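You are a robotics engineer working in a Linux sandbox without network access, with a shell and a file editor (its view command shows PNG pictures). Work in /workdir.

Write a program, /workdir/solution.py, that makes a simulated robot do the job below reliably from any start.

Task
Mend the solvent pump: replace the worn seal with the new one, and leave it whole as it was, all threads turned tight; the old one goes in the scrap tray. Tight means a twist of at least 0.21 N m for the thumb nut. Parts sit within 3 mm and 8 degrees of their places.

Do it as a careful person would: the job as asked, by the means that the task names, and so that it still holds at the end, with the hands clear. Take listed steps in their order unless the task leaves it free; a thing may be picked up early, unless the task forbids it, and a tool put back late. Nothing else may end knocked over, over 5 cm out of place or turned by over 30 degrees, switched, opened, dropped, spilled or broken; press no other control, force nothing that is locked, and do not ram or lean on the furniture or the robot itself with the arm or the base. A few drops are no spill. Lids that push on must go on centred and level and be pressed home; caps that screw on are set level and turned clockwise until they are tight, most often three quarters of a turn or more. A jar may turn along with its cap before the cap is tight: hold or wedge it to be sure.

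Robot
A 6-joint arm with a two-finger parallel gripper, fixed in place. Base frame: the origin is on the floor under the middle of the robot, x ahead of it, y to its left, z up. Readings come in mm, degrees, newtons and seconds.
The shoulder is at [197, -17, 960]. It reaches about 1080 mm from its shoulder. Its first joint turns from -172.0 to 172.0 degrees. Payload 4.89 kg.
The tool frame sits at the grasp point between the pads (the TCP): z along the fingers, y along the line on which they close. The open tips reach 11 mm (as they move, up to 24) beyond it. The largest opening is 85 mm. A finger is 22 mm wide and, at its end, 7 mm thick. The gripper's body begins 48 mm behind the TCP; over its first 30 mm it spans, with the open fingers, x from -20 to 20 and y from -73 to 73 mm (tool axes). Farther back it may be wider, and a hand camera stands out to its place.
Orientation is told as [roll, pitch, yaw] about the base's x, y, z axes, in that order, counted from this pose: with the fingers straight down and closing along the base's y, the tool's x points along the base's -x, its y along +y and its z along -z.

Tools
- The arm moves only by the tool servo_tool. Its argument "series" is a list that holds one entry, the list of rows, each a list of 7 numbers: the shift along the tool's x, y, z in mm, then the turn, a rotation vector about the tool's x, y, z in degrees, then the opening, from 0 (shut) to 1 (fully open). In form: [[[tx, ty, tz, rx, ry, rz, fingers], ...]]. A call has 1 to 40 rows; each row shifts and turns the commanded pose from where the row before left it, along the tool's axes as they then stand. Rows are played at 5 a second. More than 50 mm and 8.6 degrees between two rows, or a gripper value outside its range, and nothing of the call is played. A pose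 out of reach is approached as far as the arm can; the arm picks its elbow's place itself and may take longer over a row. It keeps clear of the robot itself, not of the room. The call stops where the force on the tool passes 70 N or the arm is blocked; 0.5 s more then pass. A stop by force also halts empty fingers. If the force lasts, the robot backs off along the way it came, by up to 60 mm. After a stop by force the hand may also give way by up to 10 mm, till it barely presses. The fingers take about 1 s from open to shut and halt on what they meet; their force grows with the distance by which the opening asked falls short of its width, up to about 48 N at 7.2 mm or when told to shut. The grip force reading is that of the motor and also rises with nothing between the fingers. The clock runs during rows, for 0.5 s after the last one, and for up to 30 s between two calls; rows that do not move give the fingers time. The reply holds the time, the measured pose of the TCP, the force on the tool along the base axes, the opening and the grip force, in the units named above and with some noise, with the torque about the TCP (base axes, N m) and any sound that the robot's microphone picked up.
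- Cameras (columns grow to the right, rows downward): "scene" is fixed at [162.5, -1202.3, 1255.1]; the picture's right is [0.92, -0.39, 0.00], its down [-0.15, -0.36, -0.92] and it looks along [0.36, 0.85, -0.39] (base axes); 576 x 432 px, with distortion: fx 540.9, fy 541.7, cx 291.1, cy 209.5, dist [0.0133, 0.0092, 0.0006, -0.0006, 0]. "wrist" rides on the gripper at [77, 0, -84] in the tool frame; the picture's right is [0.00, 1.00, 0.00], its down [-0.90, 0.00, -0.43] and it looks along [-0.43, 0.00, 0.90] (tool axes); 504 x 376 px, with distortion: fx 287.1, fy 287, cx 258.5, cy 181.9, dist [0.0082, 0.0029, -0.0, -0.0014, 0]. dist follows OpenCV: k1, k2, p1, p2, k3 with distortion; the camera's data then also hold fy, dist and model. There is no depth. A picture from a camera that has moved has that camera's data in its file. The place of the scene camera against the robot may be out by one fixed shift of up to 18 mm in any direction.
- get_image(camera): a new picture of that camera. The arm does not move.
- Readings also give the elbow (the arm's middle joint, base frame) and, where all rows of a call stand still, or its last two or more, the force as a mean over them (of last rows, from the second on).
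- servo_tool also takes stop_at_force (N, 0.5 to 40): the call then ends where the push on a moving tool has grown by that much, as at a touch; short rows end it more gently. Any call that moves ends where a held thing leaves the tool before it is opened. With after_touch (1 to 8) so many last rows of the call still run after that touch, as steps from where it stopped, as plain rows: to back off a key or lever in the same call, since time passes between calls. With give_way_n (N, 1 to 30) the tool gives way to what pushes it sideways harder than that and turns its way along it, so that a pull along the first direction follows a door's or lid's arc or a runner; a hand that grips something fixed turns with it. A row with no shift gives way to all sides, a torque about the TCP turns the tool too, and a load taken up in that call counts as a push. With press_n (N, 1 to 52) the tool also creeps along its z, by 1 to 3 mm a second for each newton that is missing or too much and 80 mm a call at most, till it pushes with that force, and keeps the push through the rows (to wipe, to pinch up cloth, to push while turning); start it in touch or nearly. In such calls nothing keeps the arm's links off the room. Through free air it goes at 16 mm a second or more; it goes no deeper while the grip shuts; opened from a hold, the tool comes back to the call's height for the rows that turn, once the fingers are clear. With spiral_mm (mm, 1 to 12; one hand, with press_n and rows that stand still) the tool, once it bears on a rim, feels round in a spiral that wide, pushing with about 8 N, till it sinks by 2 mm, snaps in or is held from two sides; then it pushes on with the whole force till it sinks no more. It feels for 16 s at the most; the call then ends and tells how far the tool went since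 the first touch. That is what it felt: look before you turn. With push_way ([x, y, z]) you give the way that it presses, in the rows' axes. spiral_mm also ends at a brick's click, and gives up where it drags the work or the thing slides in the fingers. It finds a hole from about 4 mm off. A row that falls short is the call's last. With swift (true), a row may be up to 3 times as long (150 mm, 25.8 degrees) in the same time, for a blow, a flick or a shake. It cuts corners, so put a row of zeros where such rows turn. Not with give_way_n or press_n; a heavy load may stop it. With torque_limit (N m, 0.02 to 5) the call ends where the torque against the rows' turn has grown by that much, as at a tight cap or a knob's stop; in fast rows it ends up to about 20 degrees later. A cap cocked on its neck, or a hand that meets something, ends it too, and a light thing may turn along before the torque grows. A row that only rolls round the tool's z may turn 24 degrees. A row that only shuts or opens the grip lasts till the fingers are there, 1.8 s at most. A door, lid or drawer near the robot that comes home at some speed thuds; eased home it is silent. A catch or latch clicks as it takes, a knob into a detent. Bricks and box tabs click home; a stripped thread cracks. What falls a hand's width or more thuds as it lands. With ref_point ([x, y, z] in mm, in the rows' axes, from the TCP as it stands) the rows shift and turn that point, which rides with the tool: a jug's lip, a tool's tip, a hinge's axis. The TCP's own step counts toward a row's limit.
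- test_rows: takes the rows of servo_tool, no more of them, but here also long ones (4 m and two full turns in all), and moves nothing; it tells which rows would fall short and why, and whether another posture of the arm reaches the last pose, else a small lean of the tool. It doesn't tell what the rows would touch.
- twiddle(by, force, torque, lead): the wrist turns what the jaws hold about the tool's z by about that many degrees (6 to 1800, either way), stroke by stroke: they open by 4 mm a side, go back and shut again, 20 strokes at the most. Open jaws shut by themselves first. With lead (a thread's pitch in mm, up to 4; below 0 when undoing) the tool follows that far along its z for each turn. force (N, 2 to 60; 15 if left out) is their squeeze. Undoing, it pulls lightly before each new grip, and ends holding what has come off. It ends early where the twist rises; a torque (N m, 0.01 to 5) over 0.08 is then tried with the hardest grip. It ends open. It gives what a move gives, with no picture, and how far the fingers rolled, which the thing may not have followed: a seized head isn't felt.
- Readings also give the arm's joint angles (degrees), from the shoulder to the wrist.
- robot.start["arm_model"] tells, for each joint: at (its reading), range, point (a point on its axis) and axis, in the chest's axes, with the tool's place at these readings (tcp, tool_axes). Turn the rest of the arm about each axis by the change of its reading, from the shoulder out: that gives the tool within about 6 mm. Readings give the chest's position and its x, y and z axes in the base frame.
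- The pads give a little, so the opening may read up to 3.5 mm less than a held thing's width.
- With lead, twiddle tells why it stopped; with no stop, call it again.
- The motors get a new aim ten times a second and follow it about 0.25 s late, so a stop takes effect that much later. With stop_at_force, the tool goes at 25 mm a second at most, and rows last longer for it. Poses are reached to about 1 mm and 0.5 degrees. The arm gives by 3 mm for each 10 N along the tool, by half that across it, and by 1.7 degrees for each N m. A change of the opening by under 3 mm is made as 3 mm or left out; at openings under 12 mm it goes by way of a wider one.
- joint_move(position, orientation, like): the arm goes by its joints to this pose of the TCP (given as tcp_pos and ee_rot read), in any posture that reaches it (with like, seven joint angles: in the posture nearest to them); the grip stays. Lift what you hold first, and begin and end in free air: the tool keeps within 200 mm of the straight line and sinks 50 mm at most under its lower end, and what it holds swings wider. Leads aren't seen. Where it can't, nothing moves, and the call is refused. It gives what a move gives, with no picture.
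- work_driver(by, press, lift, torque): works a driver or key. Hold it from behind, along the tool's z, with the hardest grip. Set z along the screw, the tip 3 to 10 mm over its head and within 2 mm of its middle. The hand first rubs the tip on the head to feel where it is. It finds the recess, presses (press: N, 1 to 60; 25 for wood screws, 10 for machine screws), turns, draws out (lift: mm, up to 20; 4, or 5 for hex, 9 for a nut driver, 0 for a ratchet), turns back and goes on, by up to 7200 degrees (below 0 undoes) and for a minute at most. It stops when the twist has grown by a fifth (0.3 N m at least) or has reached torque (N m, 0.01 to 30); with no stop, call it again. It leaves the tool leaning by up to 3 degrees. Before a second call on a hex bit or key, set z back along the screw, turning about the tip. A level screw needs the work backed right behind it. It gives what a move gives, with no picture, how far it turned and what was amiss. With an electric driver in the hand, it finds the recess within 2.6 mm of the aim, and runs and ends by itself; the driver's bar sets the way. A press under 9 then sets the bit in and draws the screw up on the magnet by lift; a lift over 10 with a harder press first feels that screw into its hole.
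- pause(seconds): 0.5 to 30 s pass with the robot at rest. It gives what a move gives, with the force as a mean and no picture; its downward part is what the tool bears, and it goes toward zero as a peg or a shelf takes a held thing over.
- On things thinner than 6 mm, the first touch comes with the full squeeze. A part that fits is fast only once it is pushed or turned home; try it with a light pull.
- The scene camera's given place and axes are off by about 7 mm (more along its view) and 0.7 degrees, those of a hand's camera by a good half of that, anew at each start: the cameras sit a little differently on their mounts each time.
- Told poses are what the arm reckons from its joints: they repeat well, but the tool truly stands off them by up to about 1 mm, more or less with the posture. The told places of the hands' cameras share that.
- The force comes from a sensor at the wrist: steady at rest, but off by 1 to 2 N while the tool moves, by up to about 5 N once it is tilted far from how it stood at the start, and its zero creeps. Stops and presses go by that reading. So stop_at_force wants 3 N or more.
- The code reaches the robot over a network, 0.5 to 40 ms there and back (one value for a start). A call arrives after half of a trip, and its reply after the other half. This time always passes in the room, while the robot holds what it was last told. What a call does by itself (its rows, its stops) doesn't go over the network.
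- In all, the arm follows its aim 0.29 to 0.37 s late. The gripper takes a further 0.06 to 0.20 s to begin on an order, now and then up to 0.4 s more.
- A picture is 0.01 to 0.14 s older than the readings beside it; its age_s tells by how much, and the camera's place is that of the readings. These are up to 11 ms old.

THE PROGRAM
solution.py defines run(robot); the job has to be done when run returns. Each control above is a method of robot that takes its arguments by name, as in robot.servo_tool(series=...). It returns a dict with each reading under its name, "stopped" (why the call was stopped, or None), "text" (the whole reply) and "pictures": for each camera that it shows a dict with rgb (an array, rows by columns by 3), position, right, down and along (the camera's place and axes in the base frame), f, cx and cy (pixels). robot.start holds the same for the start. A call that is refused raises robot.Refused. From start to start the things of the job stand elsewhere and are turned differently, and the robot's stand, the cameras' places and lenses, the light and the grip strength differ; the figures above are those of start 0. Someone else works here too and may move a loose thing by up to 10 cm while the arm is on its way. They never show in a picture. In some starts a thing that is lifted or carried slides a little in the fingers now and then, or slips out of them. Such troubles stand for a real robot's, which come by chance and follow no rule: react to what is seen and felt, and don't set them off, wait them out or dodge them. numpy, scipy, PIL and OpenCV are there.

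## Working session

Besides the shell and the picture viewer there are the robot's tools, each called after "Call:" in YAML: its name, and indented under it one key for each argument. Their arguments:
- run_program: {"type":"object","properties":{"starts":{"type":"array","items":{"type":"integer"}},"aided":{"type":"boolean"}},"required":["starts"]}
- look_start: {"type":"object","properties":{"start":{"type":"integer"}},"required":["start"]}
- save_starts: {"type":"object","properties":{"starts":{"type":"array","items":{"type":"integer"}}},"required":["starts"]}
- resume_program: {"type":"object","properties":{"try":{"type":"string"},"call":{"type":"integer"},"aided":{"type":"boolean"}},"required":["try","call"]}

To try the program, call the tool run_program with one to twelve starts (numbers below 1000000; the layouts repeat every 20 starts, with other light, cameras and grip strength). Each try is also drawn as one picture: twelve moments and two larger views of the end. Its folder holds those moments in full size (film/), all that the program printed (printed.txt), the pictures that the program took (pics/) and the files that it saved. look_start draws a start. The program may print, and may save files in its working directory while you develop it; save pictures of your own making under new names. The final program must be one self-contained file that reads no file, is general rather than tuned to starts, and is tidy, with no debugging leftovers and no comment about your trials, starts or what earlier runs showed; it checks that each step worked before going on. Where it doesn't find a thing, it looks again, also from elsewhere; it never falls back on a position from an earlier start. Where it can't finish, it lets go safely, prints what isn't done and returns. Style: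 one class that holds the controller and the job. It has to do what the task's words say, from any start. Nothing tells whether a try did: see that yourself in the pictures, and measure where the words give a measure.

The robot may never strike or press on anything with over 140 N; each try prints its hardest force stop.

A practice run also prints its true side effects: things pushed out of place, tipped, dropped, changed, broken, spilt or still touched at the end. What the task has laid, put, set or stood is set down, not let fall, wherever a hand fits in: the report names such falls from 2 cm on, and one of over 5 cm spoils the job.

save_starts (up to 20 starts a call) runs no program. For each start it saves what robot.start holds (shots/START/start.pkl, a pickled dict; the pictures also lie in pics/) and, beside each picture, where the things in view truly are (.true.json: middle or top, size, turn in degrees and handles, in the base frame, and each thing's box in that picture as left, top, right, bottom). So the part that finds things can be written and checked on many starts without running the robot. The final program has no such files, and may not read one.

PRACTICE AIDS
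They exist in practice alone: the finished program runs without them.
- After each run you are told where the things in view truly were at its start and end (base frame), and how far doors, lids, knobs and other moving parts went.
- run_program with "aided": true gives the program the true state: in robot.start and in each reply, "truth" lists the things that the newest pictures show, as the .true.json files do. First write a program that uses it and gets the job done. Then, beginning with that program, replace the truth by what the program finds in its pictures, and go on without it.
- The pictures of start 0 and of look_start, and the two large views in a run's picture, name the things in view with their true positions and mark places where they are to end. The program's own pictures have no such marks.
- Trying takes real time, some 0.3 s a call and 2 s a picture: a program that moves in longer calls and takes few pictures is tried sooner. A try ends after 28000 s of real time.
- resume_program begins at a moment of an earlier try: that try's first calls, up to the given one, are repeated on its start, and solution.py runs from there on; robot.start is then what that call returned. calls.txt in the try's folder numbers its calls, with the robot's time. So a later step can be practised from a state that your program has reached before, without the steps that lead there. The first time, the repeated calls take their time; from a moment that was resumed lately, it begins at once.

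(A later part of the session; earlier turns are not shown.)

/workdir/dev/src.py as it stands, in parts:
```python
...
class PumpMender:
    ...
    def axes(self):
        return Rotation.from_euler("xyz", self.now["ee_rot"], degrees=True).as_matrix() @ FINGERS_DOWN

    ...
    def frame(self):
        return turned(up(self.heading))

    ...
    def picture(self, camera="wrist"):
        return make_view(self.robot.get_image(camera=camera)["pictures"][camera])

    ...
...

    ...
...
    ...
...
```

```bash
                    found.append((score * match - np.linalg.norm((place - around)[:2]) / 1000, place, heading_of(frame)))
        if not found:
            return False
        _, part.place, heading = max(found, key=lambda item: item[0])
        if part.half_length:
            part.heading = heading + 180 * round(wrap(part.heading - heading) / 180)
        return True

    def lookouts(self):
        """Points and yaws from which the whole bench round the pump is seen."""
        return [(self.at(u, v), self.heading + turn) for u, v, turn in
                ((0, 0, 0), (130, 160, 0), (110, -160, 0), (60, 260, 90), (40, -260, -90), (30, 0, 90), (30, 0, -90))]

    def find(self, part):
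        """Looks for a loose thing where it was last seen, and then all over the bench."""
        if part.place is not None:
            bearing, distance = self.polar(part.place)
            point = part.place - turned(up(bearing)) @ (max(0, distance - UPRIGHT_REACH + 100), 0, 0)
            for height, yaw in ((CARRY_HEIGHT, self.heading), (CARRY_HEIGHT + 70, self.across_pump())):
                self.travel(point, yaw, height)
                if self.sight(part, self.look(), part.place, 130):
                    return
        for point, yaw in self.lookouts():
            self.travel(point, yaw, SURVEY_HEIGHT)
            if self.sight(part, self.look(), self.origin, 520):
                return
        raise Mishap(f"the {part.name} is nowhere to be seen")

    def note_dropped(self, part):
        part.on_pump, part.place = False, self.above(self.position(), 0)

    def held_offset(self, part):
        """From the TCP to the underside of the held part, as the camera sees it now."""
        frame = self.axes() @ FINGERS_DOWN
        expected = self.position() - frame @ up(part.gripped_at)
        match, place, seen = fit_part(self.look(), part, expected, frame, (8, 0.3, 4, 0.1, 6, 0.1), 12)
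        if match < 0.4:
            return expected - self.position()
        if np.linalg.norm(turn_of(frame.T @ seen)) > 5:
            raise Mishap(f"the {part.name} hangs askew in the fingers")
        return place - self.position()

    # ------------------------------------------------------------ finding the pump

    def pump_guesses(self, view):
        found = candidates(view, PUMP_PROBES, range(0, 360, 4), self.above(self.pivot, 0), 1100, 80)
        return [(score, place, heading + 180 * (abs(wrap(heading - self.polar(place)[0])) > 90))
                for score, place, heading in found]

    def swing_to(self, point, yaw):
        """Goes round the robot, high up, to a point that may lie far off."""
        (start, near), (end, far) = self.polar(self.aim), self.polar(point)
        for share in np.linspace(0, 1, int(abs(end - start) // 50) + 2)[1:]:
            waypoint = self.pivot + turned(up(start + share * (end - start))) @ (near + share * (far - near), 0, 0)
            self.travel(waypoint, yaw - (1 - share) * (end - start), SURVEY_HEIGHT)

    def find_pump(self):
        """Tries what looks like the pump in the scene picture, then looks all round the robot."""
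        self.set_jaws(FULL_OPENING)
        guesses = [(place - turned(up(heading)) @ (40, 0, 0), heading)
                   for _, place, heading in self.pump_guesses(self.picture("scene"))[:2]]
        guesses += [(self.pivot + turned(up(bearing)) @ (560, 0, 0), bearing) for bearing in range(-100, 101, 25)]
        for point, yaw in guesses:
            if 300 < self.polar(point)[1] < UPRIGHT_REACH - 50:
                self.swing_to(point, yaw)
                for score, place, heading in self.pump_guesses(self.picture())[:1]:
                    if score > 0.2:
                        self.origin, self.heading = place, heading
                        return
        raise Mishap("the pump is nowhere to be seen")

    def fit_pump(self, views):
        """Fits the pump's place and heading, and with them how the camera truly sits on the hand."""
        def draw(values):
            return [drawn(remounted(view, values[3:]), PUMP_EDGES, self.above(values, 0), turned(up(values[2])))
                    for view in views]

        slack = np.array([10, 10, 5, 4, 4, 4, 0.5, 0.5, 0.5])
        fits = []
        for depth in (0, -7, 7, -14, 14):
            fits.append(fit_edges(draw, np.r_[self.origin[:2], self.heading, 0, 0, depth, 0, 0, 0], slack, 24))
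            if fits[-1][0] > 0.8:
                break
        match, values = max(fits, key=lambda fit: fit[0])
        if match < 0.65:
            raise Mishap("the close views do not match the pump")
        self.origin, self.heading, self.mount = self.above(values, 0), values[2], values[3:]

    def measure_pump(self):
        """Finds the pump, looks at it from three sides, and feels the height of a stud."""
        self.find_pump()
        views = []
        for wrist in (105, 0, -105):
            self.travel(self.origin, self.wrist_angle(self.origin, wrist), CARRY_HEIGHT)
            views.append(self.picture())
        self.fit_pump(views)
        self.opening = 0.0
        stud = self.at(0, -STUD_SPAN, STUD_TOP + 24)
        self.travel(stud, self.heading)
        self.go(stud + up(12), stop_at_force=4)
        if not self.move(stud - up(15), step=1.5, stop_at_force=4):
            raise Mishap("the stud is not where it was seen")
        self.origin = self.origin + up(self.position()[2] - stud[2])
        self.rise()
        self.fit_pump(views)

    def survey(self):
        """Maps the bench and makes sure that the new seal and the tray are there."""
        self.opening = FULL_OPENING
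        for point, yaw in self.lookouts()[:3]:
            self.travel(point, yaw, SURVEY_HEIGHT)
            view = self.look()
            for thing in (self.new_seal, self.tray):
                if thing.place is None:
                    self.sight(thing, view, self.origin, 520)
        for thing in (self.new_seal, self.tray):
            if thing.place is None:
                self.find(thing)

    # ------------------------------------------------------------ handling parts on the bench

    def parking_place(self, part):
        """The bare spot nearest to the pump that has room for the part and the hand, and the yaw for it."""
        spots = self.origin + lattice(range(-100, 241, 10), range(-360, 361, 10), 0) @ self.frame().T
        spots = spots[[330 < self.polar(spot)[1] < UPRIGHT_REACH - 80 for spot in spots]]
        ends = lattice((-part.half_length, 0, part.half_length), (0,), 0)
        hand = hand_outline(part.opening) + up(part.hold)
        options = []
        for yaw in (self.heading, self.across_pump()):
            frame = turned(up(yaw))
            room = np.minimum(self.clearance(spots[:, None] + ends @ frame.T).min(1) - part.radius - 45,
                              self.clearance(spots[:, None] + hand @ frame.T).min(1) - 20)
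            cost = np.linalg.norm(spots - self.at(40, 0), axis=1) - 10 * np.minimum(room, 0)
            options.append((cost.min(), room[cost.argmin()], spots[cost.argmin()], yaw))
        _, room, spot, yaw = min(options, key=lambda option: option[0])
        if room < -25:
            raise Mishap(f"there is no room on the bench for the {part.name}")
        return spot, yaw

    def set_down(self, part, spot, yaw, lean=0.0):
        """Lowers the held part until it stands, and lets go."""
        self.travel(spot, yaw, lean=lean)
        standing = spot + up(part.gripped_at)
        self.go(standing + up(22), yaw, lean, step=25)
        if not self.move(standing - up(6), yaw, lean, step=3, stop_at_force=4):
            raise Mishap(f"nothing took the weight of the {part.name}")
        part.place, part.heading = spot, yaw
        self.release()
        self.rise(lean)

    def best_grasp(self, part):
        """The yaw, and the height of the TCP over the bench, that leave the hand most room at a part."""
        turns = (0, 180) if part.half_length else range(-180, 180, 10)
        options = [(part.heading + turn, part.hold + higher, abs(turn) / 60 + higher) for turn in turns
                   for higher in (0, 4) if abs(self.wrist_angle(part.place, part.heading + turn)) < 165]
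        hands = np.array([part.place + up(hold) + hand_outline(part.opening) @ turned(up(yaw)).T
                          for yaw, hold, _ in options])
        room = np.minimum(self.clearance(hands, apart_from=part).min(1), 12)
        return options[np.argmax(3 * room - [option[2] for option in options])][:2]

    def pick_up(self, part):
        """Takes a part from the bench, looking once more just before the fingers go down round it."""
        self.opening = FULL_OPENING
        self.find(part)
        yaw, hold = self.best_grasp(part)
        self.opening = part.opening
        self.travel(part.place, yaw)
        self.go(part.place + up(hold + part.height + 35))
        heading = part.heading
        if not self.sight(part, self.look(), part.place, 10):
            raise Mishap(f"the {part.name} is no longer where it was")
        self.go(part.place + up(hold + part.height + 12), yaw + part.heading - heading)
        self.go(part.place + up(hold), step=5, stop_at_force=6)
        self.grip(part)
        self.held, part.gripped_at, part.twist = part, hold, wrap(yaw - heading)
        self.rise()

    # ------------------------------------------------------------ taking the pump apart

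    def stroke(self, nut, height, angle, last_rows=(), **options):
        """With open jaws, goes to a height and winds the wrist back; then grips the nut and turns it."""
        self.opening = nut.opening
        self.servo([self.row()])
        self.go(self.seat_of(nut) + up(height))
        self.servo(self.roll_rows(-np.sign(angle) * STROKE / 2 - self.now["joint angles"][-1]) + [self.row()] * 2)
        resting = self.now["mean force"][2]
        self.grip(nut)
        return resting, self.servo(self.roll_rows(angle, PITCH) + list(last_rows), **options)

    def unscrew(self, nut):
        """Turns a nut anticlockwise, stroke by stroke, until it follows a light pull."""
        for count in range(12):
            height = nut.hold + min(THREAD_LENGTH, count * PITCH * STROKE / 360)
            resting, _ = self.stroke(nut, height, -STROKE)
            self.servo([self.row(up(-2.5))] + [self.row()] * 2)
            if resting - self.now["mean force"][2] < 2.5:
                return
            self.servo([self.row(up(2.5))])
        raise Mishap(f"the {nut.name} does not come off its stud")

    def pull_off(self, part):
        """Takes a part off the pump, straight up."""
        seat = self.seat_of(part)
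        self.opening = part.opening
        self.travel(seat, self.heading if part.side else self.across_pump())
        self.go(seat + up(part.hold + min(part.height, 30) + 14))
        self.go(seat + up(part.hold), step=5, stop_at_force=6)
        if part.side:
            self.unscrew(part)
        else:
            self.grip(part)
        self.held, part.gripped_at = part, part.hold
        self.go(self.above(seat, part.entry + part.hold + 6), step=4, stop_at_force=20)
        part.on_pump = False
        self.rise()

    def take_off(self, part):
        if part.on_pump:
            self.opening = FULL_OPENING
            self.travel(self.at(40, 0), self.heading, SURVEY_HEIGHT)
            self.look()
            spot, yaw = self.parking_place(part)
            self.pull_off(part)
            self.set_down(part, spot, yaw)

    def scrap(self, seal):
        self.opening = FULL_OPENING
        self.find(self.tray)
        if seal.on_pump:
            self.pull_off(seal)
        else:
            self.pick_up(seal)
        bearing, distance = self.polar(self.tray.place)
        lean = np.degrees(np.arcsin(np.clip((distance - UPRIGHT_REACH) / WRIST_LENGTH, 0, 0.5)))
        back = turned(up(bearing)) @ (seal.gripped_at * np.sin(np.radians(lean)), 0, 0)
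        self.set_down(seal, self.tray.place - back + up(4), bearing if lean else self.heading, lean)

    # ------------------------------------------------------------ putting it together

    def insert(self, part, yaw, seat):
        """Lowers the held part on to its seat, feeling round for the hole wherever it catches."""
        self.travel(seat, yaw)
        offset = self.held_offset(part)
        home = seat - offset
        self.go(home + up(self.origin[2] + part.entry + 6 - seat[2]), yaw, step=20)
        for _ in range(4):
            stopped = self.move(home - up(4), yaw, step=2, stop_at_force=5)
            if stopped and self.position()[2] < home[2] + 4:
                return
            if not stopped:
                break
            self.servo([self.row()] * 3, press_n=8, spiral_mm=4)
            home[:2] = self.position()[:2]
        raise Mishap(f"the {part.name} does not go on")

    def run_down(self, nut):
        """Turns a nut that rests on its thread clockwise until it meets the bar."""
        for count in range(12):
            height = nut.hold + 1 + max(0.0, THREAD_LENGTH - count * PITCH * STROKE / 360)
            if self.stroke(nut, height, STROKE, torque_limit=0.15)[1]:
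                self.set_jaws(nut.opening)
                return
        raise Mishap(f"the {nut.name} does not run down its thread")

    def put_on(self, part):
        if not part.on_pump:
            self.pick_up(part)
            seat = self.seat_of(part) + up(THREAD_LENGTH if part.side else 0)
            self.insert(part, self.heading if part.side else self.across_pump(), seat)
            part.on_pump = True
            self.release()
        if part.side:
            self.run_down(part)
        self.rise()
        self.look()

    def twist(self):
        readings = [self.robot.pause(seconds=0.5)["wrist_torque"][2] for _ in range(2)]
        return np.mean(readings)

    def tighten(self, nut):
        """With the hardest grip, turns a nut on in small steps until it holds against the twist."""
        seat = self.seat_of(nut)
        self.opening = nut.opening
        self.travel(seat, self.wrist_angle(seat, -60))
        self.go(seat + up(nut.hold + 22))
        self.go(seat + up(nut.hold + 1), step=5, stop_at_force=6)
        resting = self.twist()
        self.set_jaws(12)
        for _ in range(60):
            self.servo(self.roll_rows(3.0) + [self.row()])
            if self.now["wrist_torque"][2] - resting > TIGHT and self.twist() - resting > TIGHT - 0.03:
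                self.set_jaws(nut.opening)
                self.rise()
                return
        raise Mishap(f"the {nut.name} does not get tight")

    # ------------------------------------------------------------ the job

    def recover(self):
        """Gets back to an empty hand, clear of everything."""
        if self.held:
            part = self.held
            self.rise()
            part.on_pump = False
            self.set_down(part, *self.parking_place(part))
        elif self.aim[2] < self.origin[2] + CARRY_HEIGHT - 3:
            self.set_jaws(max(self.opening, self.now["finger_gap"] + 10))
            self.rise()

    def persist(self, action, *things):
        """Tries a step until it works, clearing up after each mishap; tells whether it did."""
        for _ in range(ATTEMPTS):
            try:
                self.recover()
                action(*things)
                return True
            except (Mishap, self.robot.Refused) as mishap:
                print(f"Setback: {mishap}.")
        return False

    def mend(self):
        steps = [("find the pump", self.measure_pump), ("find the new seal and the scrap tray", self.survey)]
        steps += [(f"take off the {part.name}", self.take_off, part) for part in (*self.nuts, self.bar, self.head)]
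        steps += [("put the worn seal in the scrap tray", self.scrap, self.worn_seal)]
        steps += [(f"put on the {part.name}", self.put_on, part)
                  for part in (self.new_seal, self.head, self.bar, *self.nuts)]
        steps += [(f"tighten the {nut.name}", self.tighten, nut) for nut in self.nuts]
        while steps and self.persist(*steps[0][1:]):
            steps.pop(0)
        self.persist(self.rise)
        print("Not done: " + "; ".join(step[0] for step in steps) + "." if steps else "The pump is mended.")


def run(robot):
    PumpMender(robot).mend()
E
cat > /tmp/t6.py <<'E'
import sys,time; sys.path.insert(0,'/workdir/dev')
from src import *; from data import *
import pickle
class R: pass
for i in range(20):
    sc,ws,T=survey(i); P=np.array(T['pump head']['centre']); th=T['pump head']['yaw']+90
    r=R(); r.start=pickle.load(open(f'/workdir/shots/{i}/start.pkl','rb')); m=PumpMender(r)
    t=time.time()
    g=m.pump_guesses(make_view(sc)); s=f'{i:2d} scene {g[0][0]:.2f}/{g[1][0]:.2f} {np.round((g[0][1]-P)[:2])} {wrap(g[0][2]-th):.0f}'
    g=m.pump_guesses(make_view(ws[0])); s+=f' wrist {g[0][0]:.2f}/{g[1][0] if len(g)>1 else 0:.2f} {np.round((g[0][1]-P)[:2])} {wrap(g[0][2]-th):.0f}'
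    m.origin,m.heading=g[0][1:]
    m.fit_pump([make_view(ws[k]) for k in (3,4,5)]); s+=f' fit {np.round((m.origin-P)[:2],1)} {wrap(m.heading-th):.2f} {np.round(m.mount,1)}'
    for part,n in ((m.new_seal,'new seal'),(m.tray,'scrap tray')):
        s+=' | '
        for k in (0,1,2):
            ok=m.sight(part,remounted(make_view(ws[k]),m.mount),m.origin,520)
            s+=f'{np.linalg.norm((part.place-T[n]["centre"])[:2]):.1f} ' if ok else '- '
    print(s,f'{time.time()-t:.1f}s')
E
python3 /tmp/t6.py
```

```text
 0 scene 0.23/0.02 [21. -1.] 0 wrist 0.44/0.01 [-1. -3.] 0 fit [-0.2  0.4] -0.01 [ -1.2  -0.2 -10.8  -0.1   0.1   0.1] | 0.4 0.5 -  | 3.3 - 3.3  2.1s
 1 scene 0.32/0.02 [ -3. -27.] 0 wrist 0.65/0.01 [5. 1.] 0 fit [0.1 0.6] 0.08 [ 0.9 -5.2  3.3  0.1 -0.  -0. ] | 4.7 4.2 5.8  | 7.1 - 4.9  1.8s
 2 scene 0.07/0.02 [-1. 15.] 0 wrist 0.59/0.01 [-1.  1.] 0 fit [0.3 0. ] 0.17 [ 1.2 -2.1 -0.1 -0.2  0.  -0. ] | 1.6 - -  | 12.5 24.7 5.5  1.8s
 3 scene 0.29/0.02 [-12.   4.] -1 wrist 0.54/0.01 [ 4. -4.] -1 fit [0.4 1. ] 0.35 [3.3 1.5 3.6 0.2 0.2 0. ] | 1.2 2.1 1.1  | 2.2 - 1.1  1.7s
 4 scene 0.17/0.03 [ 17. -39.] 0 wrist 0.63/0.01 [ 3. -1.] 0 fit [ 0.7 -0.9] -0.41 [ 1.1 -2.3  1.4  0.3  0.1 -0. ] | 1.7 1.0 1.6  | 3.8 - 1.6  1.7s
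 5 scene 0.44/0.01 [-29.  11.] 0 wrist 0.55/0.01 [ 1. -7.] 0 fit [0.1 0.2] 0.19 [ 5.6  0.2 -3.9  0.   0.4  0.1] | 1.7 1.7 -  | 1.7 - 0.7  1.9s
 6 scene 0.09/0.02 [-7. 45.] 0 wrist 0.53/0.01 [-3.  3.] 0 fit [ 0.4 -0.1] -0.08 [-1.5  1.   5.3 -0.1 -0.   0. ] | 0.5 0.2 0.7  | 2.8 - 1.9  2.2s
 7 scene 0.29/0.02 [-11.   3.] 0 wrist 0.57/0.01 [-1. -1.] 0 fit [ 0.9 -0.5] -0.00 [ 1.8 -0.  -2.1 -0.1  0.  -0. ] | 1.0 1.1 1.0  | 3.1 12.4 2.4  2.2s
 8 scene 0.44/0.02 [12.  9.] 4 wrist 0.45/0.01 [-7. -1.] 0 fit [-0.1 -0.5] -0.14 [-2.   3.  -5.4 -0.2 -0.1  0. ] | 2.5 1.7 -  | 4.1 - 1.5  1.9s
 9 scene 0.28/0.01 [15.  5.] 0 wrist 0.52/0.01 [-3.  1.] 0 fit [-0.3 -0.2] 0.18 [ 1.6  3.1 -4.  -0.   0.  -0. ] | 0.8 0.6 -  | 2.8 - 1.7  2.0s
10 scene 0.29/0.02 [ 19. -13.] 0 wrist 0.48/0.01 [-7.  1.] 0 fit [ 0.1 -0. ] -0.05 [ 2.3  4.3 -1.3 -0.1  0.  -0.1] | 1.6 0.4 -  | 3.0 - 1.0  1.6s
11 scene 0.26/0.02 [  5. -37.] 0 wrist 0.57/0.01 [-1.  3.] 0 fit [0.7 0.4] -0.10 [-2.3 -0.3  1.1 -0.  -0.3 -0.1] | 1.1 1.7 2.6  | 4.8 - 3.7  1.8s
12 scene 0.18/0.02 [ -0. -25.] -4 wrist 0.41/0.01 [-3.  1.] 0 fit [-0.6 -0.2] 0.07 [ 1.   2.  -1.1  0.   0.  -0. ] | 1.3 1.4 -  | 5.4 - 3.0  2.0s
13 scene 0.04/0.02 [-9. 11.] 0 wrist 0.57/0.01 [-1. -3.] 0 fit [0.7 0.6] 0.43 [ 3.3  1.2 -3.4 -0.   0.4  0.1] | 0.9 0.5 3.2  | 1.4 - 0.7  2.1s
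14 scene 0.13/0.02 [ -1. -25.] 0 wrist 0.52/0.01 [-3. -1.] 0 fit [ 0.5 -0.4] -0.24 [ 1.   0.4  3.4 -0.1  0.  -0. ] | 2.1 1.4 2.3  | 2.6 - 2.9  2.2s
15 scene 0.13/0.03 [7. 5.] 0 wrist 0.53/0.01 [-3. -3.] 0 fit [-1.3 -0. ] -0.46 [ 2.7 -1.6  2.9  0.   0.2  0. ] | 3.6 4.2 1.2  | 6.8 12.5 4.6  2.3s
16 scene 0.38/0.02 [-2.  1.] 4 wrist 0.56/0.01 [-3. -1.] 0 fit [-0.4  0.5] -0.35 [-0.9  1.3  3.4  0.1 -0.   0. ] | 1.1 1.0 -  | 3.9 - 2.2  1.9s
17 scene 0.23/0.02 [11.  1.] 0 wrist 0.61/0.01 [-1.  5.] 0 fit [-0.1  1. ] 0.10 [-5.  -1.3  0.8 -0.2 -0.   0.1] | 2.0 1.9 1.9  | 4.7 - 4.0  2.2s
18 scene 0.19/0.04 [ 15. -45.] 0 wrist 0.54/0.01 [-1. -1.] 0 fit [ 0.2 -0.1] -0.13 [-1.5 -0.4 -6.5 -0.  -0.1 -0. ] | 1.5 1.6 -  | 3.5 - 1.2  1.7s
19 scene 0.06/0.04 [ 9. 43.] 0 wrist 0.45/0.01 [-1.  3.] 0 fit [ 0.2 -0.5] 0.28 [ -0.1  -0.  -11.7   0.1  -0.    0. ] | 2.4 1.1 -  | 3.0 - 2.9  2.4s
```

```bash
cd /workdir && python3 - <<'E'
s=open('dev/src.py').read()
s=s.replace('''        self.find_pump()
        views = []
''','''        views = [self.find_pump()]
''')
s=s.replace('''                for score, place, heading in self.pump_guesses(self.picture())[:1]:
                    if score > 0.2:
                        self.origin, self.heading = place, heading
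                        return
''','''                view = self.picture()
                for score, place, heading in self.pump_guesses(view)[:1]:
                    if score > 0.15:
                        self.origin, self.heading = place, heading
                        return view
''')
s=s.replace('''"""Tries what looks like the pump in the scene picture, then looks all round the robot."""''','''"""Tries what looks like the pump in the scene picture, then all round the robot; gives a view of it."""''')
open('dev/src.py','w').write(s)
E
sed -i 's/for k in (3,4,5)\])/for k in (0,3,4,5)])/' /tmp/t6.py; python3 /tmp/t6.py | cut -c1-3,48-
cat > dev/aid.py <<'E'


# ======================= dev harness (not part of the final program)
import json, traceback
_log = open('log.txt', 'w')
_meta = open('meta.jsonl', 'w')
def L(*a): _log.write(' '.join(map(str, a)) + '\n'); _log.flush()
def r1(x): return np.round(np.array(x, float), 1).tolist()
NAMES = ('thumb nut', 'clamp bar', 'pump head', 'new seal', 'worn seal', 'scrap tray')
class Proxy:
    def __init__(s, robot): s._r = robot; s.n = 0; s.start = robot.start; s.Refused = robot.Refused; s.truth = []; s.job = None
    def __getattr__(s, name):
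        def call(**k):
            r = getattr(s._r, name)(**k); s.n += 1
            if name == 'get_image':
                s.truth = [t for t in r.get('truth', []) if t['name'] in NAMES]
                j = s.job
                _meta.write(json.dumps(dict(n=s.n, cam=k['camera'], mount=list(j.mount), origin=list(j.origin), heading=float(j.heading), held=j.held and j.held.name,
                    tcp=j.now['tcp_pos'], rot=j.now['ee_rot'], gap=j.now['finger_gap'], step=j.step, truth=s.truth)) + '\n'); _meta.flush()
                L(f'#{s.n} PIC', ' '.join(f"{t['name'].replace(' ','_')}{[int(c) for c in t['centre']]}y{t['yaw']:.0f}t{t['tilt']}" for t in s.truth))
            else:
                o = {a: b for a, b in k.items() if a != 'series'}
                L(f'#{s.n}', name[:5], len(k['series'][0]) if 'series' in k else '', o or '', 't', r['time_s'], r['tcp_pos'], r['ee_rot'], 'j6', r['joint angles'][-1], 'F', r.get('mean force', r['force']), 'Tz', r['wrist_torque'][2], 'gap', r['finger_gap'], r['grasp_force'], (r['stopped'] or '')[:110],
                  *[l for l in r['text'].splitlines() if any(w in l.lower() for w in ('sound', 'thud', 'click', 'crack', 'microphone', 'spiral', 'sank'))][:2])
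            return r
        return call
class Dev(PumpMender):
    step = ''
    def persist(self, action, *things):
        self.step = action.__name__ + ' ' + ' '.join(t.name for t in things); L('=====', self.step)
        return super().persist(action, *things)
    def fit_pump(self, views):
        super().fit_pump(views); L('PUMP', r1(self.origin), round(self.heading, 2), np.round(self.mount, 2))
    def sight(self, part, view, around, reach):
        ok = super().sight(part, view, around, reach)
        T = [np.array(t['centre'][:2]) for t in self.robot.truth if t['name'] in part.name]
        e = min((part.place[:2] - t for t in T), key=np.linalg.norm) if ok and T else None
        L('SIGHT', part.name, 'reach', reach, ok, r1(part.place) if ok else '', round(part.heading, 1), 'err', r1(e) if e is not None else None)
        return ok
    def held_offset(self, part):
        o = super().held_offset(part); L('HELD', part.name, 'tool', r1(o @ self.axes()), 'gripped_at', part.gripped_at); return o
    def best_grasp(self, part):
        g = super().best_grasp(part); L('GRASP', part.name, r1(g)); return g
    def parking_place(self, part):
        g = super().parking_place(part); L('PARK', part.name, r1((g[0] - self.origin) @ self.frame()), round(g[1])); return g
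_print = print
def print(*a): _print(*a); L('PRINT', *a)
def run(robot):
    p = Proxy(robot); job = Dev(p); p.job = job
    try: job.mend()
    except Exception: L(traceback.format_exc()); raise
    L('END t', job.now['time_s'])
E
cat dev/src.py dev/aid.py > solution.py; python3 -c "import solution"; rm -f log.txt meta.jsonl
```

```text
 0 [-1. -3.] 0 fit [-0.2  0.4] -0.01 [ -1.4  -0.5 -10.7  -0.2   0.1   0.1] | 0.9 0.7 -  | 3.5 - 3.0  2.4s
 1 1 [5. 1.] 0 fit [0.1 0.6] 0.04 [ 2.  -6.5  3.8 -0.3 -0.4 -0.1] | 2.0 1.7 2.6  | 2.6 - 3.1  2.0s
 2 [-1.  1.] 0 fit [0.3 0. ] 0.16 [ 1.5 -3.2  0.3 -0.5 -0.1 -0. ] | 0.4 - -  | - 23.0 3.2  1.9s
 3 01 [ 4. -4.] -1 fit [0.4 1. ] 0.39 [2.9 1.9 3.5 0.4 0.3 0. ] | 0.7 1.4 0.9  | 4.9 - 1.0  1.8s
 4 1 [ 3. -1.] 0 fit [ 0.6 -0.9] -0.36 [ 0.5 -3.   1.6  0.1  0.2 -0. ] | 1.7 0.5 2.3  | 2.9 - 1.1  2.0s
 5 1 [ 1. -7.] 0 fit [0.1 0.2] 0.25 [ 4.8  0.2 -3.9  0.   0.7  0.1] | 0.8 0.7 -  | 3.4 - 0.9  2.1s
 6 [-3.  3.] 0 fit [ 0.4 -0.2] -0.07 [-1.7  0.6  5.5 -0.3  0.   0. ] | 1.3 0.8 1.3  | 2.1 - 1.4  2.3s
 7 1 [-1. -1.] 0 fit [ 0.9 -0.5] -0.00 [ 1.8 -0.5 -1.9 -0.3  0.  -0. ] | 2.0 2.0 1.8  | 2.4 12.3 1.5  2.4s
 8 [-7. -1.] 0 fit [-0.1 -0.5] -0.16 [-1.4  2.4 -5.2 -0.4 -0.3 -0. ] | 2.4 1.8 -  | 2.4 - 0.6  2.0s
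 9 [-3.  1.] 0 fit [-0.3 -0.2] 0.18 [ 1.7  3.1 -3.9 -0.  -0.  -0. ] | 0.8 0.6 -  | 2.6 - 1.8  2.1s
10 1 [-7.  1.] 0 fit [ 0.1 -0. ] -0.06 [ 2.2  4.1 -1.3 -0.2  0.  -0.1] | 2.0 0.8 -  | 2.8 - 0.9  1.8s
11 1 [-1.  3.] 0 fit [0.7 0.4] -0.12 [-2.2 -0.7  1.3 -0.1 -0.4 -0.1] | 1.5 1.7 3.0  | 3.9 - 3.2  1.9s
12 01 [-3.  1.] 0 fit [-0.6 -0.1] 0.08 [ 1.   1.7 -1.  -0.   0.1 -0. ] | 1.1 1.3 -  | 5.0 - 2.7  1.9s
13 [-1. -3.] 0 fit [0.7 0.6] 0.50 [ 2.6  1.2 -3.3 -0.1  0.6  0.1] | 1.3 0.8 2.4  | 2.7 - 0.8  2.0s
14 1 [-3. -1.] 0 fit [ 0.5 -0.4] -0.22 [ 0.7  0.2  3.5 -0.2  0.1 -0. ] | 2.4 1.4 2.8  | 2.5 - 2.8  2.2s
15 3. -3.] 0 fit [-1.3 -0. ] -0.39 [ 1.8 -2.8  3.3 -0.4  0.5  0. ] | 0.3 1.6 2.5  | 4.8 - 2.7  2.2s
16 [-3. -1.] 0 fit [-0.4  0.5] -0.33 [-1.1  1.2  3.4  0.   0.1  0. ] | 1.1 1.1 -  | 4.2 - 2.2  1.8s
17 [-1.  5.] 0 fit [-0.1  1. ] 0.11 [-5.1 -1.9  1.  -0.4  0.   0.1] | 1.8 1.4 1.7  | 3.7 - 3.1  2.1s
18 1 [-1. -1.] 0 fit [ 0.2 -0.1] -0.13 [-1.5 -1.5 -6.2 -0.4 -0.1 -0. ] | 2.0 1.5 -  | 2.6 - 0.9  1.7s
19 [-1.  3.] 0 fit [ 0.2 -0.5] 0.27 [  0.1  -0.8 -11.5  -0.2  -0.    0. ] | 0.9 0.9 -  | 1.1 - 1.9  2.6s
```

Call:
run_program:
  starts: [0,1,2,3,4,5,6,7,8,9,10,11]
  aided: true

```text
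start 0: the program ran to its end; ended at 286 s after 163 calls; force stops 9, the hardest at 75 N; side effects: none; picture: runs/011_start0/film.png
truly, at the start (base frame, mm): new seal middle [492.0, -202.0, 746.0], turned -154.0 degrees; pump head middle [515.0, -400.0, 831.0], turned -90.0 degrees; clamp bar middle [515.0, -400.0, 846.0], turned -90.0 degrees; thumb nut middle [515.0, -353.0, 860.0], turned -90.0 degrees; thumb nut middle [515.0, -447.0, 860.0], turned -90.0 degrees; scrap top [624.0, -678.0, 744.0], turned -101.0 degrees
truly, at the end (base frame, mm): new seal middle [492.0, -202.0, 746.0], turned -154.0 degrees; pump head middle [515.0, -401.0, 831.0], turned -84.0 degrees; clamp bar middle [515.0, -400.0, 846.0], turned -90.0 degrees; thumb nut middle [625.0, -291.0, 747.0], turned -43.0 degrees; thumb nut middle [515.0, -447.0, 860.0], turned -110.0 degrees; scrap top [624.0, -678.0, 744.0], turned -101.0 degrees; pump leaflet middle [771.0, -374.0, 873.0], turned -95.0 degrees; scrap tray middle [624.0, -678.0, 752.0], turned -101.0 degrees
Setback: the hand met something on its way.
Setback: the right thumb nut slipped out of the fingers.
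Setback: the left thumb nut slipped out of the fingers.
Setback: the hand met something on its way.
Setback: the clamp bar slipped out of the fingers.
Setback: the hand met something on its way.
Setback: the hand met something on its way.
Setback: the hand met something on its way.
Setback: the hand met something on its way.
Setback: the pump head slipped out of the fingers.
Setback: the hand fell short of its aim.
Setback: the hand met something on its way.
Setback: the hand fell short of its aim.
Setback: the hand met something on its way.
Setback: the hand fell short of its aim.
Setback: the hand met something on its way.
Not done: put the worn seal in the scrap tray; put on the new seal; put on the pump head; put on the clamp bar; put on the right thumb nut; put on the left thumb nut; tighten the right thumb nut; tighten the left thumb nut.

start 1: the program ran to its end; ended at 621 s after 324 calls; force stops 0; side effects: none; picture: runs/011_start1/film.png
truly, at the start (base frame, mm): new seal middle [614.0, -218.0, 746.0], turned 68.0 degrees; pump head middle [515.0, -350.0, 831.0], turned -90.0 degrees; clamp bar middle [515.0, -350.0, 846.0], turned -90.0 degrees; thumb nut middle [515.0, -303.0, 860.0], turned -90.0 degrees; thumb nut middle [515.0, -397.0, 860.0], turned -90.0 degrees; scrap top [593.0, -647.0, 744.0], turned -94.0 degrees
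truly, at the end (base frame, mm): new seal middle [515.0, -351.0, 806.0], turned -21.0 degrees; pump head middle [532.0, -177.0, 762.0], turned -84.0 degrees; clamp bar middle [454.0, -504.0, 754.0], turned -108.0 degrees; thumb nut middle [578.0, -210.0, 747.0], turned -97.0 degrees; thumb nut middle [584.0, -490.0, 747.0], turned -132.0 degrees; worn seal middle [593.0, -647.0, 750.0], turned 0.0 degrees; scrap top [593.0, -647.0, 744.0], turned -94.0 degrees; pump leaflet middle [788.0, -312.0, 873.0], turned -99.0 degrees
Setback: the clamp bar slipped out of the fingers.
Setback: the hand met something on its way.
Setback: the hand met something on its way.
Setback: the pump head slipped out of the fingers.
Setback: the pump head is no longer where it was.
Setback: the pump head is nowhere to be seen.
Setback: the pump head is no longer where it was.
Setback: the pump head is no longer where it was.
Setback: the pump head is no longer where it was.
Not done: put on the pump head; put on the clamp bar; put on the right thumb nut; put on the left thumb nut; tighten the right thumb nut; tighten the left thumb nut.

start 2: the program ran to its end; ended at 213 s after 128 calls; force stops 7, the hardest at 70 N; side effects: none; picture: runs/011_start2/film.png
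truly, at the start (base frame, mm): new seal middle [447.0, -232.0, 746.0], turned -41.0 degrees; pump head middle [515.0, -450.0, 831.0], turned -90.0 degrees; clamp bar middle [515.0, -450.0, 846.0], turned -90.0 degrees; thumb nut middle [515.0, -403.0, 860.0], turned -90.0 degrees; thumb nut middle [515.0, -497.0, 860.0], turned -90.0 degrees; scrap top [738.0, -695.0, 744.0], turned -79.0 degrees
truly, at the end (base frame, mm): new seal middle [447.0, -232.0, 746.0], turned -41.0 degrees; pump head middle [515.0, -451.0, 831.0], turned -90.0 degrees; clamp bar middle [515.0, -450.0, 846.0], turned -90.0 degrees; thumb nut middle [515.0, -403.0, 860.0], turned -112.0 degrees; thumb nut middle [515.0, -497.0, 860.0], turned -118.0 degrees; scrap top [738.0, -695.0, 744.0], turned -79.0 degrees; pump leaflet middle [759.0, -356.0, 873.0], turned -77.0 degrees; scrap tray middle [738.0, -695.0, 752.0], turned -79.0 degrees
Setback: the hand met something on its way.
Setback: the right thumb nut slipped out of the fingers.
Setback: the hand met something on its way.
Setback: the left thumb nut slipped out of the fingers.
Setback: the hand met something on its way.
Setback: the hand met something on its way.
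Setback: the clamp bar slipped out of the fingers.
Setback: the hand met something on its way.
Setback: the hand met something on its way.
Setback: the hand met something on its way.
Setback: the pump head slipped out of the fingers.
Setback: the hand fell short of its aim.
Setback: the hand met something on its way.
Setback: the hand met something on its way.
Setback: the hand fell short of its aim.
Setback: the hand met something on its way.
Setback: the hand fell short of its aim.
Not done: put the worn seal in the scrap tray; put on the new seal; put on the pump head; put on the clamp bar; put on the right thumb nut; put on the left thumb nut; tighten the right thumb nut; tighten the left thumb nut.

start 3: the program ran to its end; ended at 60 s after 45 calls; force stops 0; side effects: none; picture: runs/011_start3/film.png
truly, at the start (base frame, mm): new seal middle [204.0, 779.0, 746.0], turned 86.0 degrees; pump head middle [187.0, 682.0, 831.0], turned -45.0 degrees; clamp bar middle [187.0, 682.0, 846.0], turned -45.0 degrees; thumb nut middle [154.0, 716.0, 860.0], turned -45.0 degrees; thumb nut middle [220.0, 649.0, 860.0], turned -45.0 degrees; scrap top [374.0, 507.0, 744.0], turned -67.0 degrees; scrap tray middle [374.0, 507.0, 752.0], turned -67.0 degrees; steel tray middle [562.0, 336.0, 752.0], turned -45.0 degrees; muslin middle [673.0, 507.0, 766.0], its own corners [[651.0, 459.0, 741.0], [753.0, 429.0, 741.0], [658.0, 580.0, 772.0], [604.0, 617.0, 741.0]], 17% lying open
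truly, at the end (base frame, mm): new seal middle [204.0, 779.0, 746.0], turned 86.0 degrees; pump head middle [187.0, 682.0, 831.0], turned -45.0 degrees; clamp bar middle [187.0, 682.0, 846.0], turned -45.0 degrees; thumb nut middle [154.0, 716.0, 860.0], turned -45.0 degrees; thumb nut middle [220.0, 649.0, 860.0], turned -45.0 degrees; scrap top [374.0, 507.0, 744.0], turned -67.0 degrees; pump leaflet middle [472.0, 903.0, 873.0], turned -64.0 degrees
Setback: the hand fell short of its aim.
Setback: the hand fell short of its aim.
Setback: the hand fell short of its aim.
Setback: the hand fell short of its aim.
Setback: the hand fell short of its aim.
Setback: the hand fell short of its aim.
Not done: find the new seal and the scrap tray; take off the right thumb nut; take off the left thumb nut; take off the clamp bar; take off the pump head; put the worn seal in the scrap tray; put on the new seal; put on the pump head; put on the clamp bar; put on the right thumb nut; put on the left thumb nut; tighten the right thumb nut; tighten the left thumb nut.

start 4: the program ran to its end; ended at 293 s after 159 calls; force stops 7, the hardest at 101 N; side effects: none; picture: runs/011_start4/film.png
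truly, at the start (base frame, mm): new seal middle [688.0, -153.0, 746.0], turned 163.0 degrees; pump head middle [615.0, -250.0, 831.0], turned -90.0 degrees; clamp bar middle [615.0, -250.0, 846.0], turned -90.0 degrees; thumb nut middle [615.0, -203.0, 860.0], turned -90.0 degrees; thumb nut middle [615.0, -297.0, 860.0], turned -90.0 degrees; scrap top [617.0, -485.0, 744.0], turned -115.0 degrees
truly, at the end (base frame, mm): new seal middle [688.0, -153.0, 746.0], turned 163.0 degrees; pump head middle [615.0, -251.0, 831.0], turned -89.0 degrees; clamp bar middle [616.0, -250.0, 846.0], turned -90.0 degrees; thumb nut middle [735.0, -343.0, 747.0], turned -156.0 degrees; thumb nut middle [615.0, -297.0, 860.0], turned -117.0 degrees; scrap top [617.0, -485.0, 744.0], turned -115.0 degrees; scrap tray middle [617.0, -485.0, 752.0], turned -115.0 degrees; pump leaflet middle [983.0, -377.0, 873.0], turned -89.0 degrees
Setback: the hand met something on its way.
Setback: the hand met something on its way.
Setback: the right thumb nut slipped out of the fingers.
Setback: the hand met something on its way.
Setback: the clamp bar slipped out of the fingers.
Setback: the hand met something on its way.
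Setback: the hand met something on its way.
Setback: the hand met something on its way.
Setback: the pump head slipped out of the fingers.
Setback: the hand met something on its way.
Setback: the hand fell short of its aim.
Setback: the hand fell short of its aim.
Setback: the hand met something on its way.
Setback: the hand met something on its way.
Setback: the hand met something on its way.
Not done: put the worn seal in the scrap tray; put on the new seal; put on the pump head; put on the clamp bar; put on the right thumb nut; put on the left thumb nut; tighten the right thumb nut; tighten the left thumb nut.

start 5: the program ran to its end; ended at 288 s after 156 calls; force stops 7, the hardest at 78 N; side effects: none; picture: runs/011_start5/film.png
truly, at the start (base frame, mm): new seal middle [671.0, -41.0, 746.0], turned -129.0 degrees; pump head middle [465.0, -350.0, 831.0], turned -90.0 degrees; clamp bar middle [465.0, -350.0, 846.0], turned -90.0 degrees; thumb nut middle [465.0, -303.0, 860.0], turned -90.0 degrees; thumb nut middle [465.0, -397.0, 860.0], turned -90.0 degrees; scrap top [585.0, -592.0, 744.0], turned -110.0 degrees
truly, at the end (base frame, mm): new seal middle [671.0, -41.0, 746.0], turned -129.0 degrees; pump head middle [465.0, -351.0, 831.0], turned -85.0 degrees; clamp bar middle [464.0, -350.0, 846.0], turned -90.0 degrees; thumb nut middle [586.0, -261.0, 747.0], turned -133.0 degrees; thumb nut middle [465.0, -397.0, 861.0], turned -100.0 degrees; scrap top [585.0, -592.0, 744.0], turned -110.0 degrees; scrap tray middle [585.0, -592.0, 752.0], turned -110.0 degrees; pump leaflet middle [822.0, -445.0, 873.0], turned -92.0 degrees
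Setback: the hand met something on its way.
Setback: the right thumb nut slipped out of the fingers.
Setback: the hand met something on its way.
Setback: the clamp bar slipped out of the fingers.
Setback: the hand met something on its way.
Setback: the hand met something on its way.
Setback: the pump head slipped out of the fingers.
Setback: the hand met something on its way.
Setback: the hand met something on its way.
Setback: the hand met something on its way.
Setback: the hand met something on its way.
Setback: the hand fell short of its aim.
Setback: the hand met something on its way.
Not done: put the worn seal in the scrap tray; put on the new seal; put on the pump head; put on the clamp bar; put on the right thumb nut; put on the left thumb nut; tighten the right thumb nut; tighten the left thumb nut.

start 6: the program ran to its end; ended at 720 s after 389 calls; force stops 0; side effects: none; picture: runs/011_start6/film.png
truly, at the start (base frame, mm): new seal middle [615.0, -161.0, 746.0], turned 149.0 degrees; pump head middle [515.0, -300.0, 831.0], turned -90.0 degrees; clamp bar middle [515.0, -300.0, 846.0], turned -90.0 degrees; thumb nut middle [515.0, -253.0, 860.0], turned -90.0 degrees; thumb nut middle [515.0, -347.0, 860.0], turned -90.0 degrees; scrap top [573.0, -487.0, 744.0], turned -81.0 degrees; pump leaflet middle [794.0, -267.0, 873.0], turned -88.0 degrees
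truly, at the end (base frame, mm): pump head middle [515.0, -300.0, 831.0], turned -90.0 degrees; clamp bar middle [515.0, -300.0, 846.0], turned -91.0 degrees; thumb nut middle [515.0, -253.0, 860.0], turned -64.0 degrees; thumb nut middle [515.0, -347.0, 860.0], turned -63.0 degrees; worn seal middle [573.0, -488.0, 750.0], turned 0.0 degrees; scrap top [573.0, -487.0, 744.0], turned -81.0 degrees; pump leaflet middle [794.0, -267.0, 873.0], turned -88.0 degrees; scrap tray middle [573.0, -487.0, 752.0], turned -81.0 degrees
Setback: the hand met something on its way.
The pump is mended.

start 7: the program ran to its end; ended at 696 s after 371 calls; force stops 0; side effects: none; picture: runs/011_start7/film.png
truly, at the start (base frame, mm): new seal middle [771.0, -245.0, 746.0], turned 120.0 degrees; pump head middle [615.0, -300.0, 831.0], turned -90.0 degrees; clamp bar middle [615.0, -300.0, 846.0], turned -90.0 degrees; thumb nut middle [615.0, -253.0, 860.0], turned -90.0 degrees; thumb nut middle [615.0, -347.0, 860.0], turned -90.0 degrees
truly, at the end (base frame, mm): pump head middle [615.0, -300.0, 831.0], turned -90.0 degrees; clamp bar middle [616.0, -300.0, 846.0], turned -90.0 degrees; thumb nut middle [615.0, -253.0, 860.0], turned -77.0 degrees; thumb nut middle [615.0, -347.0, 860.0], turned -61.0 degrees; worn seal middle [766.0, -476.0, 750.0], turned 0.0 degrees; scrap top [767.0, -477.0, 744.0], turned -103.0 degrees; scrap tray middle [767.0, -477.0, 752.0], turned -103.0 degrees; pump leaflet middle [964.0, -338.0, 873.0], turned -84.0 degrees
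The pump is mended.

start 8: the program ran to its end; ended at 545 s after 296 calls; force stops 0; side effects: none; picture: runs/011_start8/film.png
truly, at the start (base frame, mm): new seal middle [686.0, -67.0, 746.0], turned -109.0 degrees; pump head middle [565.0, -350.0, 831.0], turned -90.0 degrees; clamp bar middle [565.0, -350.0, 846.0], turned -90.0 degrees; thumb nut middle [565.0, -303.0, 860.0], turned -90.0 degrees; thumb nut middle [565.0, -397.0, 860.0], turned -90.0 degrees; scrap top [621.0, -590.0, 744.0], turned -123.0 degrees
truly, at the end (base frame, mm): pump head middle [565.0, -350.0, 831.0], turned -90.0 degrees; clamp bar middle [565.0, -350.0, 846.0], turned -90.0 degrees; thumb nut middle [684.0, -442.0, 747.0], turned -136.0 degrees; thumb nut middle [686.0, -262.0, 747.0], turned -135.0 degrees; worn seal middle [620.0, -590.0, 750.0], turned 0.0 degrees; scrap top [621.0, -590.0, 744.0], turned -123.0 degrees; pump leaflet middle [937.0, -435.0, 873.0], turned -102.0 degrees; scrap tray middle [621.0, -590.0, 752.0], turned -123.0 degrees
Setback: the new seal is no longer where it was.
Setback: the hand met something on its way.
Setback: the hand met something on its way.
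Setback: the right thumb nut is no longer where it was.
Setback: the right thumb nut is no longer where it was.
Setback: the right thumb nut is no longer where it was.
Setback: the right thumb nut is no longer where it was.
Setback: the right thumb nut is no longer where it was.
Setback: the right thumb nut is no longer where it was.
Not done: put on the right thumb nut; put on the left thumb nut; tighten the right thumb nut; tighten the left thumb nut.

start 9: the program ran to its end; ended at 83 s after 58 calls; force stops 0; side effects: none; picture: runs/011_start9/film.png
truly, at the start (base frame, mm): new seal middle [577.0, -284.0, 746.0], turned 5.0 degrees; pump head middle [615.0, -400.0, 831.0], turned -90.0 degrees; clamp bar middle [615.0, -400.0, 846.0], turned -90.0 degrees; thumb nut middle [615.0, -353.0, 860.0], turned -90.0 degrees; thumb nut middle [615.0, -447.0, 860.0], turned -90.0 degrees; scrap top [690.0, -600.0, 744.0], turned -123.0 degrees
truly, at the end (base frame, mm): new seal middle [577.0, -284.0, 746.0], turned 5.0 degrees; pump head middle [615.0, -400.0, 831.0], turned -90.0 degrees; clamp bar middle [615.0, -400.0, 846.0], turned -90.0 degrees; thumb nut middle [615.0, -353.0, 860.0], turned -90.0 degrees; thumb nut middle [615.0, -447.0, 860.0], turned -90.0 degrees; scrap top [690.0, -600.0, 744.0], turned -123.0 degrees; scrap tray middle [690.0, -600.0, 752.0], turned -123.0 degrees; pump leaflet middle [941.0, -391.0, 873.0], turned -82.0 degrees
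Setback: the hand fell short of its aim.
Setback: the hand fell short of its aim.
Setback: the hand fell short of its aim.
Setback: the hand fell short of its aim.
Setback: the hand fell short of its aim.
Setback: the hand fell short of its aim.
Not done: find the new seal and the scrap tray; take off the right thumb nut; take off the left thumb nut; take off the clamp bar; take off the pump head; put the worn seal in the scrap tray; put on the new seal; put on the pump head; put on the clamp bar; put on the right thumb nut; put on the left thumb nut; tighten the right thumb nut; tighten the left thumb nut.

start 10: the program ran to its end; ended at 560 s after 301 calls; force stops 0; side effects: none; picture: runs/011_start10/film.png
truly, at the start (base frame, mm): new seal middle [657.0, -81.0, 746.0], turned -84.0 degrees; pump head middle [565.0, -300.0, 831.0], turned -90.0 degrees; clamp bar middle [565.0, -300.0, 846.0], turned -90.0 degrees; thumb nut middle [565.0, -253.0, 860.0], turned -90.0 degrees; thumb nut middle [565.0, -347.0, 860.0], turned -90.0 degrees; scrap top [583.0, -542.0, 744.0], turned -102.0 degrees
truly, at the end (base frame, mm): pump head middle [565.0, -300.0, 831.0], turned -88.0 degrees; clamp bar middle [565.0, -300.0, 846.0], turned -91.0 degrees; thumb nut middle [685.0, -391.0, 747.0], turned -137.0 degrees; thumb nut middle [687.0, -212.0, 747.0], turned -136.0 degrees; worn seal middle [585.0, -541.0, 750.0], turned 0.0 degrees; scrap top [583.0, -542.0, 744.0], turned -102.0 degrees; pump leaflet middle [879.0, -377.0, 873.0], turned -86.0 degrees; scrap tray middle [583.0, -542.0, 752.0], turned -102.0 degrees
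Setback: the hand met something on its way.
Setback: the pump head does not go on.
Setback: the right thumb nut is no longer where it was.
Setback: the right thumb nut is no longer where it was.
Setback: the right thumb nut is no longer where it was.
Setback: the right thumb nut is no longer where it was.
Setback: the right thumb nut is no longer where it was.
Setback: the right thumb nut is no longer where it was.
Not done: put on the right thumb nut; put on the left thumb nut; tighten the right thumb nut; tighten the left thumb nut.

start 11: the program ran to its end; ended at 709 s after 377 calls; force stops 0; side effects: none; picture: runs/011_start11/film.png
truly, at the start (base frame, mm): new seal middle [511.0, -234.0, 746.0], turned 77.0 degrees; pump head middle [415.0, -300.0, 831.0], turned -90.0 degrees; clamp bar middle [415.0, -300.0, 846.0], turned -90.0 degrees; thumb nut middle [415.0, -253.0, 860.0], turned -90.0 degrees; thumb nut middle [415.0, -347.0, 860.0], turned -90.0 degrees; scrap top [522.0, -586.0, 744.0], turned -101.0 degrees
truly, at the end (base frame, mm): pump head middle [415.0, -300.0, 831.0], turned -90.0 degrees; clamp bar middle [415.0, -301.0, 846.0], turned -91.0 degrees; thumb nut middle [415.0, -253.0, 860.0], turned -61.0 degrees; thumb nut middle [415.0, -347.0, 860.0], turned -64.0 degrees; worn seal middle [521.0, -585.0, 750.0], turned 0.0 degrees; scrap top [522.0, -585.0, 744.0], turned -101.0 degrees; pump leaflet middle [773.0, -378.0, 873.0], turned -82.0 degrees; scrap tray middle [522.0, -585.0, 752.0], turned -101.0 degrees
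The pump is mended.
```

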